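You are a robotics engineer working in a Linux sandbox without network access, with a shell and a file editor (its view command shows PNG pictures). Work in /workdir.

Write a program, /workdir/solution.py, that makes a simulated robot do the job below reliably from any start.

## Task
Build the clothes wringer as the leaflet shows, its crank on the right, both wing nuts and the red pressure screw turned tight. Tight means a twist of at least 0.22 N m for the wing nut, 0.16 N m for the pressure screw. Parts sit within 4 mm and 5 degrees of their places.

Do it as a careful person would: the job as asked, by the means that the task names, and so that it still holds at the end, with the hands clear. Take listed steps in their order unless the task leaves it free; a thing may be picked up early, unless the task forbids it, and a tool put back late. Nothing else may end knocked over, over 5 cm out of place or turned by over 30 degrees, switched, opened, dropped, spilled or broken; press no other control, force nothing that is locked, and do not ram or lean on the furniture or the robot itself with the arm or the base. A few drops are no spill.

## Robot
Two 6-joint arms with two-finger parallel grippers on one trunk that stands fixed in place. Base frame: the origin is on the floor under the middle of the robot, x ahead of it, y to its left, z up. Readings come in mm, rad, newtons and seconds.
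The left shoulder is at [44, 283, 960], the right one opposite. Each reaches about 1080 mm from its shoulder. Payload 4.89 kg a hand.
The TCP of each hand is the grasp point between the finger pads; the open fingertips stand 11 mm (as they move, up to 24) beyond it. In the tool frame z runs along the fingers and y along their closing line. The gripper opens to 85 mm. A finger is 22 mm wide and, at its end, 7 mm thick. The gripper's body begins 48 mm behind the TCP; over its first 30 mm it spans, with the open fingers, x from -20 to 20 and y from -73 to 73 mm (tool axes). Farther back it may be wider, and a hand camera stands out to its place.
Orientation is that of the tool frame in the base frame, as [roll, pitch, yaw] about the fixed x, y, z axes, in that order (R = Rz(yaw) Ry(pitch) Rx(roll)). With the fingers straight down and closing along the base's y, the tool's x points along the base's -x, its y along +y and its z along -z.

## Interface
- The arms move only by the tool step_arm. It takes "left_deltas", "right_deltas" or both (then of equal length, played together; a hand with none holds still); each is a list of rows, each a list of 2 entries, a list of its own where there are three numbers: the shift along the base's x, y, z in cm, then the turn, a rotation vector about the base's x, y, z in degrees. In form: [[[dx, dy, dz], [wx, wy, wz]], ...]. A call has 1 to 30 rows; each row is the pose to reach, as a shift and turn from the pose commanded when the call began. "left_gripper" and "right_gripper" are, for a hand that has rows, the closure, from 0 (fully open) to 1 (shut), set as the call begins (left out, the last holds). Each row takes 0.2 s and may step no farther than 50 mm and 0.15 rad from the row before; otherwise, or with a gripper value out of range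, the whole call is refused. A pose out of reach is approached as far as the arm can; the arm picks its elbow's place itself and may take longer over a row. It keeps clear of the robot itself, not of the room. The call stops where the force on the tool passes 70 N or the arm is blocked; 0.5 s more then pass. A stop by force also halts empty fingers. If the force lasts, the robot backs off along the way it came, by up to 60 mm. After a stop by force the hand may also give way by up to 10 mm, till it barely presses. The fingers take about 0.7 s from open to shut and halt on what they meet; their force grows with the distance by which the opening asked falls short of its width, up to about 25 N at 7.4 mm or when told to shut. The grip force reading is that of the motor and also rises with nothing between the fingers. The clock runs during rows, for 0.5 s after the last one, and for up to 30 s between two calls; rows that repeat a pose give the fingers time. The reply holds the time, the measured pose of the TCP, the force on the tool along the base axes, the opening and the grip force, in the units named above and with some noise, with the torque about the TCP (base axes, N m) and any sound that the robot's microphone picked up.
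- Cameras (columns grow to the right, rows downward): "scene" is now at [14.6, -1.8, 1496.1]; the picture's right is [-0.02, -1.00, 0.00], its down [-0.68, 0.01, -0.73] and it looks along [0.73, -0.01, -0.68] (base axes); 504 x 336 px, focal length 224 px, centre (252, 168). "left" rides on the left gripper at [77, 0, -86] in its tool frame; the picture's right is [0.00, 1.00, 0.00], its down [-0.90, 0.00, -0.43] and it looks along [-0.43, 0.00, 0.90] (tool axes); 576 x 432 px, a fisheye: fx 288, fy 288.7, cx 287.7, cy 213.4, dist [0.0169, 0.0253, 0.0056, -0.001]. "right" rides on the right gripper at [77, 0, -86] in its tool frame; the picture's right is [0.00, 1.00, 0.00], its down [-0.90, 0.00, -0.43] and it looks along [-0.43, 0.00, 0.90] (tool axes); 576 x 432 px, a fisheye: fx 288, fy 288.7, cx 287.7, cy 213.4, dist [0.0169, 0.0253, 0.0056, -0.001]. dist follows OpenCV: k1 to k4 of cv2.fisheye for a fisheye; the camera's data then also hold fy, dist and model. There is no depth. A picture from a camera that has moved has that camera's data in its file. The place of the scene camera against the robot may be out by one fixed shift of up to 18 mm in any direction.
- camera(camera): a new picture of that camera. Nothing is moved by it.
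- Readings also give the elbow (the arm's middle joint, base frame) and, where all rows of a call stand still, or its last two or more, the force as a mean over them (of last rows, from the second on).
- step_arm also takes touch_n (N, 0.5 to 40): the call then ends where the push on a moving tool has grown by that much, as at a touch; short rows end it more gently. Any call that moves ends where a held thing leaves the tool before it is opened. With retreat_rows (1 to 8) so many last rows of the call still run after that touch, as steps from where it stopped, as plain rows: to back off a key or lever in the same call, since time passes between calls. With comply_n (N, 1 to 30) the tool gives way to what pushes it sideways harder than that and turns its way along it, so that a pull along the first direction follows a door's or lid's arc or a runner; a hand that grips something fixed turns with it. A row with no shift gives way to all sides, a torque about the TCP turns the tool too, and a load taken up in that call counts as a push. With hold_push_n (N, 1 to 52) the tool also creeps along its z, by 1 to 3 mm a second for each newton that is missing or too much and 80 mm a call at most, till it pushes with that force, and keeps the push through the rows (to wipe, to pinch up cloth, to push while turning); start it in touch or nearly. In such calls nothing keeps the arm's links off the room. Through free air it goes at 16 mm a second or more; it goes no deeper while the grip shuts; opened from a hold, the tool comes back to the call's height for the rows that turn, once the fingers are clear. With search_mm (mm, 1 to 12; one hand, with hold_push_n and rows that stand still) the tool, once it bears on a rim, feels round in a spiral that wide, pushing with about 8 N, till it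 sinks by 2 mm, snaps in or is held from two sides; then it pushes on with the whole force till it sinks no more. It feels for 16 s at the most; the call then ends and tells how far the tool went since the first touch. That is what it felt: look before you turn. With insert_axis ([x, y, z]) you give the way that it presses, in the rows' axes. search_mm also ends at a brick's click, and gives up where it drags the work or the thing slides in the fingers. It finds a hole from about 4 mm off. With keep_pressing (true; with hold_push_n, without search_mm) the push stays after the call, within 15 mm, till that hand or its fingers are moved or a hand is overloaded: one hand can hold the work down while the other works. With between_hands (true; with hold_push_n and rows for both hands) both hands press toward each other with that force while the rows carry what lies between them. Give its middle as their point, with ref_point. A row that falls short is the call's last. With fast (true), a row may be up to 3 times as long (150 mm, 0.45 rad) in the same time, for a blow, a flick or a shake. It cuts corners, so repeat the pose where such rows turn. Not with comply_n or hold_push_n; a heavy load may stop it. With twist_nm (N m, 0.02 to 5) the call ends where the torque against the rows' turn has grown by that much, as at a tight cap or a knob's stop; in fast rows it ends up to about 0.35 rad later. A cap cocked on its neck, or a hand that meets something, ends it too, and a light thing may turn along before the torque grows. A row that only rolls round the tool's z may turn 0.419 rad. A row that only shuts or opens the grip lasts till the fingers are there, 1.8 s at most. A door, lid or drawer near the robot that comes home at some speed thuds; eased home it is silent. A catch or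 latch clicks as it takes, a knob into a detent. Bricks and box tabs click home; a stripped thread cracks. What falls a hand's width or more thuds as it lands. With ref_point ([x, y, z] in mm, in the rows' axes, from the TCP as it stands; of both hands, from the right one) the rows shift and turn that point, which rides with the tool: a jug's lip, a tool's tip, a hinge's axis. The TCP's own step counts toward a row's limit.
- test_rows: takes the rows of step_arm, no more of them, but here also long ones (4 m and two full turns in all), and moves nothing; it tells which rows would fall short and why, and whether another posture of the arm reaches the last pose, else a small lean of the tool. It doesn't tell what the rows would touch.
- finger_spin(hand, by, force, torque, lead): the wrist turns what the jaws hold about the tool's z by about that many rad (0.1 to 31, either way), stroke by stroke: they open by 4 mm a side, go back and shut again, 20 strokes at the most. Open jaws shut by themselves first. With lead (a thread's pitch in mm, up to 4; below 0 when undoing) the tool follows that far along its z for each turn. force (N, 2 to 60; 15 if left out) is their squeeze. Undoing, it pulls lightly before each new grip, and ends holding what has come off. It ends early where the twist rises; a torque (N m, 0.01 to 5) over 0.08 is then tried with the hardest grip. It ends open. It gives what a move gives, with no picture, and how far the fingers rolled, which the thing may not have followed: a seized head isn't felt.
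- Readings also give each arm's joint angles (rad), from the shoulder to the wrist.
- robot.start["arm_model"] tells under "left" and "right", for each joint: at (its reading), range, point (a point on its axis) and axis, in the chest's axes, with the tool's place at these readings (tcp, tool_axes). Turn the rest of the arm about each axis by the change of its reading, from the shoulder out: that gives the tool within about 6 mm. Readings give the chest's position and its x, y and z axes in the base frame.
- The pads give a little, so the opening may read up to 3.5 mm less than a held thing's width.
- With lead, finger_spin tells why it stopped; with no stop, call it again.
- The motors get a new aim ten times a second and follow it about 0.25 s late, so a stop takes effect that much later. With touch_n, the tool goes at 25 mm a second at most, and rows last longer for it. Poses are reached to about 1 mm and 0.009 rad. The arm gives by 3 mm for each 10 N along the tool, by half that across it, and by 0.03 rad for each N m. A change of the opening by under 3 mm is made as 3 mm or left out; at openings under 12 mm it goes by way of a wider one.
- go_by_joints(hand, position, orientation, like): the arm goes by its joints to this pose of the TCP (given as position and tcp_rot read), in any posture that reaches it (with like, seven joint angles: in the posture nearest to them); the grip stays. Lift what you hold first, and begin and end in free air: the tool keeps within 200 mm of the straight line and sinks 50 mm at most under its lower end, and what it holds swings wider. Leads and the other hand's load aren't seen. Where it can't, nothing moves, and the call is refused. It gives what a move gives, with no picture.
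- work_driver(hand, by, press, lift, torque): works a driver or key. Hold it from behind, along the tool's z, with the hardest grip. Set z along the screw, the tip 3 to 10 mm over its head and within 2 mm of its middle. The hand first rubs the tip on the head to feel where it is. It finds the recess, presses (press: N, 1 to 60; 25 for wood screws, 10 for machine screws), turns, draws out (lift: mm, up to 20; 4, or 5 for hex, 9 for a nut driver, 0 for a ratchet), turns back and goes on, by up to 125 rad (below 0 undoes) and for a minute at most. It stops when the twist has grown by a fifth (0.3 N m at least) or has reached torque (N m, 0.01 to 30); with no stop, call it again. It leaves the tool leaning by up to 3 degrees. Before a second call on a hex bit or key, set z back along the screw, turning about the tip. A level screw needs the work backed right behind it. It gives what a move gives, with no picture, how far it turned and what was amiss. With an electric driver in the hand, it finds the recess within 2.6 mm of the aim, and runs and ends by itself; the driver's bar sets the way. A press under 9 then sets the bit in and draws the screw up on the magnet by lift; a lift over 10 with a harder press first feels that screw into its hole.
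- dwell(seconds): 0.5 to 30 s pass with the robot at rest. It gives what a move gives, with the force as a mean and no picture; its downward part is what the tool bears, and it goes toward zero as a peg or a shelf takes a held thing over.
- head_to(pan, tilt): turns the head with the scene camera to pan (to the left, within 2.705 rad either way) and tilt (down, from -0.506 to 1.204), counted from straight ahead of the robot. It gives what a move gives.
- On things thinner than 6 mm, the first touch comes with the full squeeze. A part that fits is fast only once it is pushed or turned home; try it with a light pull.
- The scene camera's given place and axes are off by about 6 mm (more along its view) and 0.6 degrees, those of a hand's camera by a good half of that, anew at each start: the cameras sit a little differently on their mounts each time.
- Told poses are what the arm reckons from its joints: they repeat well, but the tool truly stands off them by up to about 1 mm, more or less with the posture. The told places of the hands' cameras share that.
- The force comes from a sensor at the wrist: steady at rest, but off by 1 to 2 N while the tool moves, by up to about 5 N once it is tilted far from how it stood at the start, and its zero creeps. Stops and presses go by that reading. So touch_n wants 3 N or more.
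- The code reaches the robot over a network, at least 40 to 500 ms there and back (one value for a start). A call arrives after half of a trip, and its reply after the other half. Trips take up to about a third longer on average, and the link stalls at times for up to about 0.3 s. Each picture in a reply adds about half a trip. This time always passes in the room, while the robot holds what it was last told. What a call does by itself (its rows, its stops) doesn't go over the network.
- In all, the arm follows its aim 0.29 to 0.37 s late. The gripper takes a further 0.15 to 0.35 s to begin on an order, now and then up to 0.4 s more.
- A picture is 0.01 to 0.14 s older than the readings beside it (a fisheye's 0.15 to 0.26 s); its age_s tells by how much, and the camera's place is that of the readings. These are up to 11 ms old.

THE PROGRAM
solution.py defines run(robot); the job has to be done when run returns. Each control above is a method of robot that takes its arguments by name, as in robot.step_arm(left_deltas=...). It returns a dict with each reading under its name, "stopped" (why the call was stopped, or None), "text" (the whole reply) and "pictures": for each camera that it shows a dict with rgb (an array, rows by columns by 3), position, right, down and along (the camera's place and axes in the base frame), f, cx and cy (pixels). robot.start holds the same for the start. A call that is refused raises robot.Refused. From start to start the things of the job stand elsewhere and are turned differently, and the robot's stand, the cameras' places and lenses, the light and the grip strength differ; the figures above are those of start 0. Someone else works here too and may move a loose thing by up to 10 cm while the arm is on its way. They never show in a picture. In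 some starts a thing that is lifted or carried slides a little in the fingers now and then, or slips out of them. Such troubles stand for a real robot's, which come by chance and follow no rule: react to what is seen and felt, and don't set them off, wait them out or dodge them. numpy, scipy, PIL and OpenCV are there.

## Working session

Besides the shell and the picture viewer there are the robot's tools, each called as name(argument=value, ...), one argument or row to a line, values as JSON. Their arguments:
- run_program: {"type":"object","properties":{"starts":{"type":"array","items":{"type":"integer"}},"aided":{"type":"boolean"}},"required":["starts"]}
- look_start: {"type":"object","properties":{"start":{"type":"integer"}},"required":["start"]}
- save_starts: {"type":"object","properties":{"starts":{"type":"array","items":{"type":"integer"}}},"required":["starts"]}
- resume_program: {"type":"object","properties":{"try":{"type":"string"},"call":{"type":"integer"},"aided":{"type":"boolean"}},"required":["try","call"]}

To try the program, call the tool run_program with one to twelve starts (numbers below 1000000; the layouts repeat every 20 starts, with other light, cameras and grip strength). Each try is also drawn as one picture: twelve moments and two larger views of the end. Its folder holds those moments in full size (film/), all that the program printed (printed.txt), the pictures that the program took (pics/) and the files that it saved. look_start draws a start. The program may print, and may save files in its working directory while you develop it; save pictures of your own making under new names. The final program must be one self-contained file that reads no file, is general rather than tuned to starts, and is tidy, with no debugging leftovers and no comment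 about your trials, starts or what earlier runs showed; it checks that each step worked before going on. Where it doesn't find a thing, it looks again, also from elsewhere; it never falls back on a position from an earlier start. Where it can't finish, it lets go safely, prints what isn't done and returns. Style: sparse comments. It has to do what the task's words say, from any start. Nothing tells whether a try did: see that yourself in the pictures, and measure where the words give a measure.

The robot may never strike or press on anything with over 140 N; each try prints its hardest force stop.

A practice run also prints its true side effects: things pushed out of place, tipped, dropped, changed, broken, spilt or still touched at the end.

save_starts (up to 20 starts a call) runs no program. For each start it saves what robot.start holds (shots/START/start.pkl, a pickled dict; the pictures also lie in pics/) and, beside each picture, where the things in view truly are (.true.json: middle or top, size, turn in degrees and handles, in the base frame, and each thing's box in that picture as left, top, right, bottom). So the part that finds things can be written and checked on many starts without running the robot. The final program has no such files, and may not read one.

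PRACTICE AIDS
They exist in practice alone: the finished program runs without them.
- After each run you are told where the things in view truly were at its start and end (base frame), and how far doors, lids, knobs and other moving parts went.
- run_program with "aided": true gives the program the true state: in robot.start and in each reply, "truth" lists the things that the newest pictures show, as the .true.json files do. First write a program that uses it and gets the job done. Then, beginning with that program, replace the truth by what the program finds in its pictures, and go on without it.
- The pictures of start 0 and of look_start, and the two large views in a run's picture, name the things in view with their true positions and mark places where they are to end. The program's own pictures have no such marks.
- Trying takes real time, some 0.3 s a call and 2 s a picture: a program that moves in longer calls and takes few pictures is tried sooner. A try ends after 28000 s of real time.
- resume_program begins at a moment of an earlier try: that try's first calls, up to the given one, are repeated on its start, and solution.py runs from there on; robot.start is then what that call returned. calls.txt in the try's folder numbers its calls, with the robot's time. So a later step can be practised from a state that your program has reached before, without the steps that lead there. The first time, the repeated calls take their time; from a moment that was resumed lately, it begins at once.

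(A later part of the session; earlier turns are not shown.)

```bash
cd /workdir && cat src/a_geom.py src/b_shapes.py src/c_vision.py
```

```text
import copy
import itertools
from collections import namedtuple
from functools import cached_property, lru_cache

import cv2
import numpy as np
from scipy.spatial import ConvexHull
from scipy.spatial.distance import cdist
from scipy.spatial.transform import Rotation

# ---------------------------------------------------------------- geometry (mm, 4x4 poses)

EX, EY, EZ = np.eye(3)


def unit(v):
    v = np.asarray(v, float)
    return v / np.linalg.norm(v, axis=-1, keepdims=True)


def pose(p=(0, 0, 0), R=np.eye(3)):
    T = np.eye(4)
    T[:3, :3], T[:3, 3] = R, p
    return T


def shift(x=0, y=0, z=0):
    return pose((x, y, z))


def rotation(vector):
    return Rotation.from_rotvec(vector).as_matrix()


def rotvec(R):
    return Rotation.from_matrix(R[..., :3, :3]).as_rotvec()


def turn(axis, degrees):
    return pose(R=rotation(unit(axis) * np.radians(degrees)))


def rx(degrees):
    return turn(EX, degrees)


def ry(degrees):
    return turn(EY, degrees)


def rz(degrees):
    return turn(EZ, degrees)


def inv(T):
    return pose(-T[:3, :3].T @ T[:3, 3], T[:3, :3].T)


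def place(T, points):
    return np.asarray(points, float) @ T[:3, :3].T + T[:3, 3]


def nudged(T, d):
    """T shifted by d[:3] and turned about its own origin by d[3:], in the outer axes."""
    return pose(T[:3, 3] + d[:3], rotation(d[3:]) @ T[:3, :3])


def difference(A, B):
    return np.r_[A[:3, 3] - B[:3, 3], rotvec(A[:3, :3] @ B[:3, :3].T)]


def apart(A, B):
    d = difference(A, B)
    return np.linalg.norm(d[:3]), np.degrees(np.linalg.norm(d[3:]))


def blend(A, B, share):
    return nudged(A, share * difference(B, A))


def heading(T):
    return np.degrees(np.arctan2(T[1, 0], T[0, 0]))


def slope(a, b=EZ):
    return np.degrees(np.arccos(np.clip(unit(a) @ unit(b), -1, 1)))


def box(x, y, z):
    return np.array([(a, b, c) for a in x for b in y for c in z], float)


def prism(outline, axis, ends):
    return np.array([np.insert(np.array(p, float), axis, e) for p in outline for e in ends])


def rod(axis, profile, at=(0, 0), sides=20):
    """A convex turned body; profile holds (place along the axis, radius)."""
    a = np.arange(sides) * 2 * np.pi / sides
    ring = np.c_[np.cos(a), np.sin(a)]
    return np.vstack([np.insert(at + r * ring, axis, s, axis=1) for s, r in profile])


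def mirrored(axis, *solids):
    sign = np.where(np.arange(3) == axis, -1, 1)
    return [s * k for s in solids for k in (1, sign)]


class Shape:
    """A union of convex solids, with points along its edges; rims are circles drawn on its faces."""

    def __init__(self, solids, step, rims=()):
        self.corners = np.vstack(solids)
        self.low, self.high = np.array([s.min(0) for s in solids]), np.array([s.max(0) for s in solids])
        self.middle = (self.low.min(0) + self.high.max(0)) / 2
        self.half = (self.high.max(0) - self.low.min(0)) / 2
        planes, edges = [], []
        for solid in solids:
            hull = ConvexHull(solid)
            planes.append(np.unique(hull.equations.round(5), axis=0))
            for i, (corners, neighbours) in enumerate(zip(hull.simplices, hull.neighbors)):
                for k, j in enumerate(neighbours):
                    n, m = hull.equations[[i, j], :3]
                    if i < j and n @ m < 0.9995:
                        a, b = solid[np.delete(corners, k)]
                        count = max(1, round(np.linalg.norm(b - a) / step))
                        share = np.linalg.norm(b - a) / step / count
                        edges += [np.r_[a + (b - a) * (s + 0.5) / count, unit(b - a), n, m, share]
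                                  for s in range(count)]
        self.planes = np.vstack(planes)
        self.first = np.cumsum([0] + [len(p) for p in planes[:-1]])
        edges = np.array(edges)
        p, n, m = edges[:, :3], edges[:, 6:9], edges[:, 9:12]
        square = lambda a, b: unit(a - b * (a * b).sum(1, keepdims=True))
        seam = ((self.distance(p + 0.3 * square(m, n) - 0.05 * n) < 0)
                & (self.distance(p + 0.3 * square(m, n) + 0.05 * n) > 0))
        seam |= ((self.distance(p + 0.3 * square(n, m) - 0.05 * m) < 0)
                 & (self.distance(p + 0.3 * square(n, m) + 0.05 * m) > 0))
        edges = [edges[~seam & (self.distance(p) > -0.02)]]
        for x, y, z, radius, up in rims:
            count = max(10, round(2 * np.pi * radius / min(step, 2)))
            for a in np.arange(count) * 2 * np.pi / count:
                out = np.array([np.cos(a), np.sin(a), 0])
                edges.append(np.r_[(x, y, z) + radius * out, np.cross(EZ, out), up * EZ, up * EZ, 1][None])
        edges = np.vstack(edges)
        self.points, self.tangents, self.left, self.right = (edges[:, k:k + 3] for k in (0, 3, 6, 9))
        self.shares = edges[:, 12]
        bend = (self.left * self.right).sum(1)
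        self.sharp = (bend < 0.8) | (bend > 0.9999)

    def distance(self, points):
        """A lower bound of the distance to the shape, below zero inside it."""
        d = points @ self.planes[:, :3].T + self.planes[:, 3]
        return np.maximum.reduceat(d, self.first, axis=1).min(1)

    def gap(self, points):
        """As distance, but exact at the corners of boxes."""
        d = np.maximum.reduceat(points @ self.planes[:, :3].T + self.planes[:, 3], self.first, axis=1)
        beyond = np.maximum(np.maximum(self.low - points[:, None], points[:, None] - self.high), 0)
        return np.where(d > 0, np.maximum(d, np.sqrt((beyond * beyond).sum(2))), d).min(1)

    @cached_property
    def spheres(self):
        step = 4 + self.half.max() / 25
        axes = [np.linspace(-h + step / 3, h - step / 3, int(2 * h / step) + 1) for h in self.half]
        points = self.middle + box(*axes)
        points = points[self.gap(points) < step / 3]
        return np.c_[points, np.full(len(points), step / 2)]

    def blocks(self, eye, points, through=False):
        """Whether the shape lies on the line from the eye to each point (or on its extension)."""
        start = self.planes[:, :3] @ eye + self.planes[:, 3] + 0.05
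        rate = (points - eye) @ self.planes[:, :3].T
        rate[np.abs(rate) < 1e-9] = 1e-9
        t = -start / rate
        enter = np.maximum.reduceat(np.where(rate < 0, t, 0), self.first, axis=1)
        leave = np.minimum.reduceat(np.where(rate > 0, t, 1e3 if through else 1), self.first, axis=1)
        return (enter < leave).any(1)

    def seen_edges(self, eye):
        sight = eye - self.points
        a, b = (sight * self.left).sum(1) > 0, (sight * self.right).sum(1) > 0
        index = np.flatnonzero((a != b) | (a & self.sharp))
        return index[~self.blocks(eye, self.points[index])]


# ---------------------------------------------------------------- the wringer, its parts and the hand
# Frame axes: origin under the middle of the base, x away from the robot, y to the left.
# Long parts lie along their own x; a bearing's x is its axle, a nut's or screw's x runs through its wings.

POST_Y, POST_TOP, STUD_X, STUD_TOP, PEG_X, PEG_TOP, SLOT_FLOOR = 110, 178, 14, 212, -42, 112, 70
BOARD_THICKNESS, BOARD_FRONT = 9, -225


def frame_shape():
    faces = (POST_Y - 8, POST_Y + 8)
    prong = prism([(8, SLOT_FLOOR), (19.3, SLOT_FLOOR), (19.3, POST_TOP), (10, POST_TOP), (8, 174)], 1, faces)
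    post = [prism([(-56, 20), (56, 20), (56, 25.5), (19.3, 50), (-19.3, 50), (-56, 25.5)], 1, faces),
            box((-19.3, 19.3), faces, (50, SLOT_FLOOR)), *mirrored(0, prong),
            prism([(-19.3, 64), (-19.3, 94), (-66.5, 94), (-66.5, 88)], 1, faces),
            rod(2, [(94, 4), (PEG_TOP - 2, 4), (PEG_TOP, 2.5)], (PEG_X, POST_Y), 12)]
    studs = [rod(2, [(POST_TOP, 3), (STUD_TOP - 2, 3), (STUD_TOP, 2)], (-s * STUD_X, s * POST_Y), 12) for s in (1, -1)]
    ribs = mirrored(0, box((31, 37), (-68, 68), (20, 24)))
    return Shape([box((-66, 66), (-128, 128), (0, 20)), *mirrored(1, *post), *ribs, *studs], 4)


def bearing_shape(back, groove, chamfer, mouth, half_groove, half_mouth):
    horn = [(half_groove, groove), (12.85, groove), (12.85, mouth), (half_mouth, mouth), (half_groove, chamfer)]
    flange = [box((8.8, 12.6), (-12.85, 12.85), (back, groove)), *mirrored(1, prism(horn, 0, (8.8, 12.6)))]
    walls = mirrored(1, box((-8.8, 8.8), (half_groove, 6.9), (groove, mouth)))
    return Shape([box((-8.8, 8.8), (-6.9, 6.9), (back, groove)), *walls, *mirrored(0, *flange)], 1.5)


def roller_shape(crank):
    solids = [rod(0, [(-78.2, 17), (-76.2, 19), (76.2, 19), (78.2, 17)], sides=32),
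              rod(0, [(-94.5, 7.3), (94.5, 7.3)], sides=16),
              rod(0, [(-126, 4.2), (131 if crank else 126, 4.2)], sides=12)]
    if crank:
        solids += [box((131, 139), (-9, 9), (-70, 9)),
                   rod(0, [(139, 5.5), (171, 11), (181, 10), (185, 7)], (0, -62), 16)]
    return Shape(solids, 4)


def spring_shape():
    arch = [(0, 17.2), (24, 16.1), (48, 12.7), (100, 0), (120, 0)]
    leaves = [prism([a, b, (b[0], b[1] + t), (a[0], a[1] + t)], 1, (-6.7, 6.7))
              for a, b, t in zip(arch, arch[1:], (6, 6, 3, 3))]
    return Shape(mirrored(0, *leaves, box((120, 128), (-12, 12), (0, 3)))
                 + [box((-7.5, 7.5), (-7.4, 7.4), (16, 23.5))], 3)


def bar_shape():
    holes = [(s * POST_Y, s * STUD_X, z, 3.75, up) for s in (1, -1) for z, up in ((0, -1), (20, 1))]
    return Shape([box((-128, 128), (-24, 24), (0, 20))], 4, holes + [(0, 0, 20, 12, 1), (0, 0, 20, 5.5, 1)])


def feed_shape():
    holes = [(s * POST_Y, 4.3, z, 4.7, up) for s in (1, -1) for z, up in ((0, -1), (8.7, 1))]
    return Shape([box((-125.5, 125.5), (-23, 22.4), (0, 8.7)), box((-125.5, 125.5), (-23, -12.5), (8.7, 20.4))], 4, holes)


def pan_shape():
    arc = np.radians([0, 30, 60, 90])
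    outline = [(a * (x - 6 + 6 * np.cos(t)), b * (y - 6 + 6 * np.sin(t)), z)
               for x, y, z in ((98.7, 28.6, 15), (96, 26.5, 0)) for a in (1, -1) for b in (1, -1) for t in arc]
    return Shape([np.array(outline)], 4)


def nut_shape():
    wing = [(5.5, 2.1), (7.8, 2.1), (19.1, 10.9), (18.7, 15.8), (17.75, 19.8), (12.7, 21.1), (9.7, 18.5), (5.9, 8.55)]
    return Shape([rod(2, [(0, 7.5), (8.3, 7.5)], sides=16), *mirrored(0, prism(wing, 1, (-2, 2)))], 1.5,
                 [(0, 0, 0, 3.2, -1), (0, 0, 8.3, 3.2, 1)])


def screw_shape():
    ball = rod(0, [(3 * np.sin(a), 3 * np.cos(a)) for a in np.radians([-75, -45, -15, 15, 45, 75])], sides=12)
    handle = (box((-22.1, 22.1), (-3, 3), (42.5, 48.5))[:, None] + ball).reshape(-1, 3)
    return Shape([rod(2, [(0, 4.2), (1, 4.8), (35, 4.8)], sides=12), rod(2, [(35, 8.8), (52.4, 8.8)], sides=16),
                  handle[ConvexHull(handle).vertices]], 2)


def fixtures_shape():
    """The rests, cradles, block and pegs of the parts board."""
    rests = [box((x - 4, x + 4), (y - 21, y + 21), (0, 7)) for x in (-26, -155) for y in (195, -347)]
    cradles = [box((x + d - 5, x + d + 5), (y - 14, y + 14), (0, 26))
               for x, y in ((-86, 274), (-90, -205)) for d in (-86, 86)]
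    pegs = [box((-182.3, -177.7), (y - 2.3, y + 2.3), (0, 8)) for y in (20, -40)]
    return Shape([*rests, *cradles, *pegs, box((40, 60), (-252, -242), (0, 15)),
                  box((-195, -165), (-125, -95), (0, 40))], 4)


FRAME = frame_shape()
FIXTURES = fixtures_shape()
BOARD = Shape([box((BOARD_FRONT, 105), (-390, 390), (-BOARD_THICKNESS, 0))], 8)
TABLE = Shape([box((-290, 600), (-1100, 700), (-70, -BOARD_THICKNESS))], 2000)
KEEP_OUT = Shape([box((112, 600), (-1100, -60), (-10, 135)), box((175, 600), (-1100, 500), (-10, 275))], 2000)
LAYER = Shape([box((-280, 130), (-480, 480), (-BOARD_THICKNESS, 30))], 2000)
TRUNK = Shape([box((-300, 50), (-90, 90), (0, 1600)), box((-300, 190), (-520, 520), (0, 860))], 2000)


def fingertip(width):
    """How far beyond the TCP the fingertips stand at this opening."""
    return np.sqrt(57.5 ** 2 - (width / 2 - 5.7) ** 2) - 33


def pads_shape(width):
    a, t = width / 2, fingertip(width)
    outline = [(s * (5 + 6 * np.cos(k)), t - 6 + 6 * np.sin(k)) for s in (1, -1) for k in np.linspace(0, np.pi / 2, 5)]
    outline += [(11, t - 37.5), (-11, t - 37.5)]
    rubber = prism(np.multiply(outline, (0.98, 1)), 1, (a, a + 1.4))
    return Shape(mirrored(1, rubber, prism(outline, 1, (a + 1.4, a + 6.5))), 2)


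@lru_cache(None)
def hand_shape(width):
    """What a hand hides from a camera."""
    a, t = width / 2, fingertip(width)
    finger = [box((-12, 12), (a - 0.5, a + 7.5), (t - 38, t + 1)),
              prism([(a + 6, t - 6), (a + 12, t - 7), (a + 16, t - 36), (a + 6, t - 38)], 0, (-9, 9)),
              prism([(a, t - 44), (a + 8, t - 37), (a + 33, t - 45), (70, -75), (62, -95), (6, -80)], 0, (-21, 21))]
    return Shape(mirrored(1, *finger) + [box((-22, 22), (-30, 30), (-100, -47)),
                                         rod(2, [(-300, 39), (-98, 39)], sides=8)], 2000)


def beads(a, b, radius, spacing=1.0):
    count = int(np.linalg.norm(np.subtract(a, b)) / (radius * spacing)) + 2
    return np.c_[np.linspace(a, b, count), np.full(count, radius)]


@lru_cache(None)
def hand_spheres(width):
    a, t = width / 2, fingertip(width)
    swing = np.arcsin(np.clip((a - 5.7) / 57.5, -1, 1))
    knuckle = (30.6 + 31.7 * np.cos(0.6 - swing), -83 + 31.7 * np.sin(0.6 - swing))
    finger = [beads((x, a + 3.25, t - start), (x, a + 3.25, t - 34), 3.25, 1.7)
              for x, start in ((-7.6, 5), (-2.7, 3.25), (2.7, 3.25), (7.6, 5))]
    finger += [beads((x, a + 7.5, t - 11), (x, a + 10, t - 36), 4, 1.6) for x in (-4, 4)]
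    for x in (-1, 0, 1):
        finger += [beads((8 * x, a + 7, t - 44), (13 * x, 12.7, -77), 7, 1.5),
                   beads((8 * x, a + 25, t - 50), (13 * x, *knuckle), 7.5, 1.5),
                   beads((8 * x, a + 12, t - 44), (8 * x, a + 18, t - 46), 7)[1:2]]
    finger = np.vstack(finger)
    ring = [(25 * np.cos(k), 25 * np.sin(k), -113, 15) for k in np.arange(8) * np.pi / 4]
    palm = [(x, y, z, 12) for x in (-9, 9) for y, z in ((-12, -60), (0, -59), (12, -60), (-32, -82), (32, -82))]
    camera = [(82, 0, -97, 19), (58, 0, -111, 12), (-37, 0, -92, 20), (-37, 0, -106, 20), (0, 0, -85, 24)]
    return np.vstack([finger, finger * (1, -1, 1, 1), ring, palm, camera, beads((0, 0, -135), (0, 0, -262), 41, 0.7)])
# ---------------------------------------------------------------- pictures and model fitting

MOUNT_PLAY = (3, 3, 5, 0.006, 0.006, 0.006)


class View:
    """One picture. hands: the opening and pose of its own hand and of the other one.
    play: how far its camera may stand off its reckoned place, rest (mm, rad)."""

    def __init__(self, picture, name, mount, hands):
        axes = np.c_[picture["right"], picture["down"], picture["along"]]
        self.T = self.rest = pose(picture["position"], Rotation.from_matrix(axes).as_matrix()) @ mount
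        self.name, self.play, (self.width, self.tool) = name, (0.25, 0.0006), hands[0]
        self.blockers = [(hand_shape(round(width)), T) for width, T in hands]
        self.focal = np.array([picture["f"], picture.get("fy", picture["f"])])
        self.centre = np.array([picture["cx"], picture["cy"]]) - 0.5
        self.lens = picture.get("dist")
        self.rgb = np.ascontiguousarray(picture["rgb"], np.uint8)
        self.size, self.likely = np.array(self.rgb.shape[1::-1]), None

    def but(self, **changes):
        twin = copy.copy(self)
        vars(twin).update(changes)
        return twin

    @property
    def eye(self):
        return self.T[:3, 3]

    def bent(self, angle):
        k, a2 = self.lens, angle * angle
        return 1 + a2 * (k[0] + a2 * (k[1] + a2 * (k[2] + a2 * k[3])))

    def project(self, points):
        p = (points - self.eye) @ self.T[:3, :3]
        if self.lens is None:
            scale = 1 / np.maximum(p[..., 2], 1)
        else:
            r = np.hypot(p[..., 0], p[..., 1]) + 1e-9
            angle = np.minimum(np.arctan2(r, p[..., 2]), 1.5)
            scale = angle * self.bent(angle) / r
        return p[..., :2] * scale[..., None] * self.focal + self.centre

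    def rays(self, pixels):
        xy = (np.asarray(pixels, float) - self.centre) / self.focal
        z = np.ones(xy.shape[:-1] + (1,))
        if self.lens is not None:
            angle = r = np.linalg.norm(xy, axis=-1, keepdims=True) + 1e-9
            for _ in range(8):
                angle = r / self.bent(angle)
            xy, z = xy * np.sin(angle) / r, np.cos(angle)
        return unit(np.concatenate([xy, z], -1) @ self.T[:3, :3].T)

    def on_level(self, pixels, z):
        rays = self.rays(pixels)
        return self.eye + rays * (z - self.eye[2]) / np.minimum(rays[..., 2:], -1e-3)

    def inside(self, pixels, margin=4):
        framed = np.all((pixels > margin) & (pixels < self.size - 1 - margin), -1)
        return framed & (np.linalg.norm(pixels - self.centre, axis=-1) < 0.56 * self.size[0])

    def open_to(self, points, others=()):
        """Which points are in the picture and not hidden by the hands or by the other bodies."""
        free = self.inside(self.project(points))
        for shape, T in self.blockers + list(others):
            if free.any():
                back = inv(T)
                free[free] = ~shape.blocks(place(back, self.eye), place(back, points[free]))
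        return free

    @cached_property
    def tensor(self):
        """Colour structure tensor at twice the resolution, relative to the brightness."""
        image = cv2.resize(self.rgb.astype(np.float32), None, fx=2, fy=2, interpolation=cv2.INTER_CUBIC)
        image = cv2.GaussianBlur(image, (0, 0), 1.1)
        light = 0.4 * cv2.blur(image.mean(2), (9, 9))[..., None] + 50
        gx, gy = (cv2.Sobel(image, -1, *k, scale=25) / light for k in ((1, 0), (0, 1)))
        return np.dstack([(gx * gx).mean(2), (gx * gy).mean(2), (gy * gy).mean(2)])

    @cached_property
    def flow(self):
        """The blurred direction of the edges, as cosine and sine of the doubled angle."""
        xx, xy, yy = np.moveaxis(cv2.resize(self.tensor, self.size, interpolation=cv2.INTER_AREA), -1, 0)
        return cv2.GaussianBlur(np.dstack([xx - yy, 2 * xy]) / (xx + yy + 80)[..., None], (0, 0), 1.2)

    @cached_property
    def clear(self):
        """A mask of the pixels that no hand covers."""
        rows, columns = np.mgrid[2:self.size[1]:4, 2:self.size[0]:4]
        free = self.open_to(self.eye + 330 * self.rays(np.c_[columns.ravel(), rows.ravel()]))
        return cv2.resize(cv2.erode(np.float32(free).reshape(rows.shape), None), self.size)

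    def tints(self, board):
        """Red against green, green against blue and brightness, all relative to the parts board."""
        logs = np.log(cv2.GaussianBlur(np.float32(self.rgb), (0, 0), 0.8) + 6)
        spots = place(board, box(np.linspace(-215, 95, 24), np.linspace(-380, 380, 50), [0]))
        pixels = self.project(spots[self.open_to(spots, [(FRAME, board)])])
        if len(pixels) < 20:
            return None
        tints = logs @ np.float32([[1, 0, 0.33], [-1, 1, 0.33], [0, -1, 0.33]])
        return tints - np.median(sample(tints, pixels), 0)

    def edge_strength(self, pixels, normals):
        xx, xy, yy = np.moveaxis(sample(self.tensor, 2 * pixels + 0.5), -1, 0)
        across = xx * normals[..., 0] ** 2 + 2 * xy * normals[..., 0] * normals[..., 1] + yy * normals[..., 1] ** 2
        return np.sqrt(np.maximum(across - 1.5 * (xx + yy - across), 0))

    def edges_of(self, shape, T, others=()):
        """The visible edge points of a body: their index, place, pixel and normal in the picture."""
        index = shape.seen_edges(place(inv(T), self.eye))
        points = place(T, shape.points[index])
        free = self.open_to(points, others)
        index, points = index[free], points[free]
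        pixels = self.project(points)
        run = self.project(points + 0.5 * shape.tangents[index] @ T[:3, :3].T) - pixels
        length = np.linalg.norm(run, axis=1)
        keep = length > 0.3 * 0.5 * self.focal[0] / np.linalg.norm(points - self.eye, axis=1)
        normals = run[keep, ::-1] * (1, -1) / length[keep, None]
        return index[keep], points[keep], pixels[keep], normals


def sample(image, pixels):
    flat = pixels.reshape(-1, 2).astype(np.float32)
    padded = np.pad(flat, ((0, -len(flat) % 256 + 256), (0, 0))).reshape(-1, 256, 2)
    values = cv2.remap(image, padded, None, cv2.INTER_LINEAR, borderMode=cv2.BORDER_REPLICATE)
    return values.reshape(len(padded) * 256, -1)[:len(flat)].reshape(pixels.shape[:-1] + image.shape[2:])


def find_edges(view, pixels, normals, reach):
    """For each point, the offset along its normal to the likeliest edge, and that edge's weight."""
    steps = np.arange(-reach - 0.5, reach + 0.6, 0.5)
    g = view.edge_strength(pixels[:, None] + steps[:, None] * normals[:, None], normals[:, None])
    before, here, after = g[:, :-2], g[:, 1:-1], g[:, 2:]
    merit = (here >= before) * (here > after) * here / (here + 12) * np.exp(-(steps[1:-1] / reach) ** 2)
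    best = (np.arange(len(g)), merit.argmax(1))
    a, b, c = before[best], here[best], after[best]
    offsets = steps[1:-1][best[1]] + 0.25 * (a - c) / np.minimum(a - 2 * b + c, -1e-6)
    found = merit[best] > 0
    return np.where(found, offsets, 0), found * b * b / (b * b + 25)


class Body:
    """A shape being fitted. spread: how far it may lie from T (three shifts, three turns), reckoned at the pose about."""

    def __init__(self, shape, T, spread, about=None, views=None, weights=1.0):
        self.shape, self.T, self.prior, self.views, self.shares = shape, T, T, views, shape.shares * weights
        about = shift(*T[:3, 3]) if about is None else about
        lever = np.eye(6)
        lever[:3, 3:] = np.cross(np.eye(3), about[:3, 3] - T[:3, 3]).T
        self.stiffness = np.kron(np.eye(2), about[:3, :3]).T @ lever / np.array(spread, float)[:, None]
        self.support, self.count, self.doubt = 0.0, 0.0, np.full(6, np.inf)


def fit(bodies, views, others=(), reaches=(5, 3, 2, 1.5), mounts=False):
    """Moves the bodies, and within their play the cameras, until the model's edges lie on the pictures' edges."""
    names = sorted({v.name for v in views}) if mounts else []
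    count = 6 * (len(bodies) + len(views) + len(names))
    block = lambda k: slice(6 * k, 6 * k + 6)
    lead, x = 6 * len(bodies), np.zeros(count)
    x[lead:lead + 6 * len(views)] = np.ravel([difference(inv(v.rest) @ v.T, np.eye(4)) for v in views])
    stiff = 1 / np.r_[np.repeat([v.play for v in views], 3), MOUNT_PLAY * len(names)]
    for reach in np.repeat(reaches, 2):
        rows, misses, weights, owners = [], [], [], []
        for j, view in enumerate(views):
            shown = [b for b in bodies if b.views is None or view in b.views]
            for body in shown:
                i = bodies.index(body)
                around = [(b.shape, b.T) for b in shown if b is not body] + list(others)
                index, points, pixels, normals = view.edges_of(body.shape, body.T, around)
                if not len(index):
                    continue
                offsets, weight = find_edges(view, pixels, normals, reach)
                g = np.stack([((view.project(points + 0.1 * e) - pixels) * normals).sum(1) for e in np.eye(3)], 1) / 0.1
                J = np.zeros((len(index), count))
                J[:, block(i)] = np.c_[g, np.cross(points - body.T[:3, 3], g)]
                R = view.T[:3, :3]
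                J[:, block(len(bodies) + j)] = -np.c_[g @ R, np.cross(points - view.eye, g) @ R]
                if mounts:
                    J[:, block(len(bodies) + len(views) + names.index(view.name))] = J[:, block(len(bodies) + j)]
                share = body.shares[index]
                rows.append(J)
                misses.append(offsets)
                weights.append(weight * share)
                owners.append(np.c_[np.full(len(index), i), share])
        if not rows:
            break
        J, miss, weight, owner = np.vstack(rows), np.concatenate(misses), np.concatenate(weights), np.vstack(owners)
        H0, pull = np.zeros((count, count)), np.zeros(count)
        H0[lead:, lead:], pull[lead:] = np.diag(stiff ** 2), -stiff ** 2 * x[lead:]
        for i, body in enumerate(bodies):
            H0[block(i), block(i)] = body.stiffness.T @ body.stiffness
            pull[block(i)] = H0[block(i), block(i)] @ difference(body.prior, body.T)
        d = np.zeros(count)
        for scale in (reach, reach / 2, reach / 3, reach / 3):
            w = weight / (1 + ((miss - J @ d) / scale) ** 2) ** 2
            H = (J.T * w) @ J + H0
            d = np.linalg.solve(H, J.T @ (w * miss) + pull)
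        x += d
        doubt = np.sqrt(np.diag(np.linalg.inv(H)))
        for i, body in enumerate(bodies):
            mine = owner[:, 0] == i
            body.T, body.doubt, body.count = nudged(body.T, d[block(i)]), doubt[block(i)], owner[mine, 1].sum()
            body.support = (weight * np.exp(-((miss - J @ d) / 0.9) ** 2))[mine].sum() / max(body.count, 1)
        for j, view in enumerate(views):
            own = x[block(len(bodies) + j)]
            if mounts:
                own = own + x[block(len(bodies) + len(views) + names.index(view.name))]
            view.T = view.rest @ nudged(np.eye(4), own)
    return {name: nudged(np.eye(4), x[block(len(bodies) + len(views) + k)]) for k, name in enumerate(names)}
```

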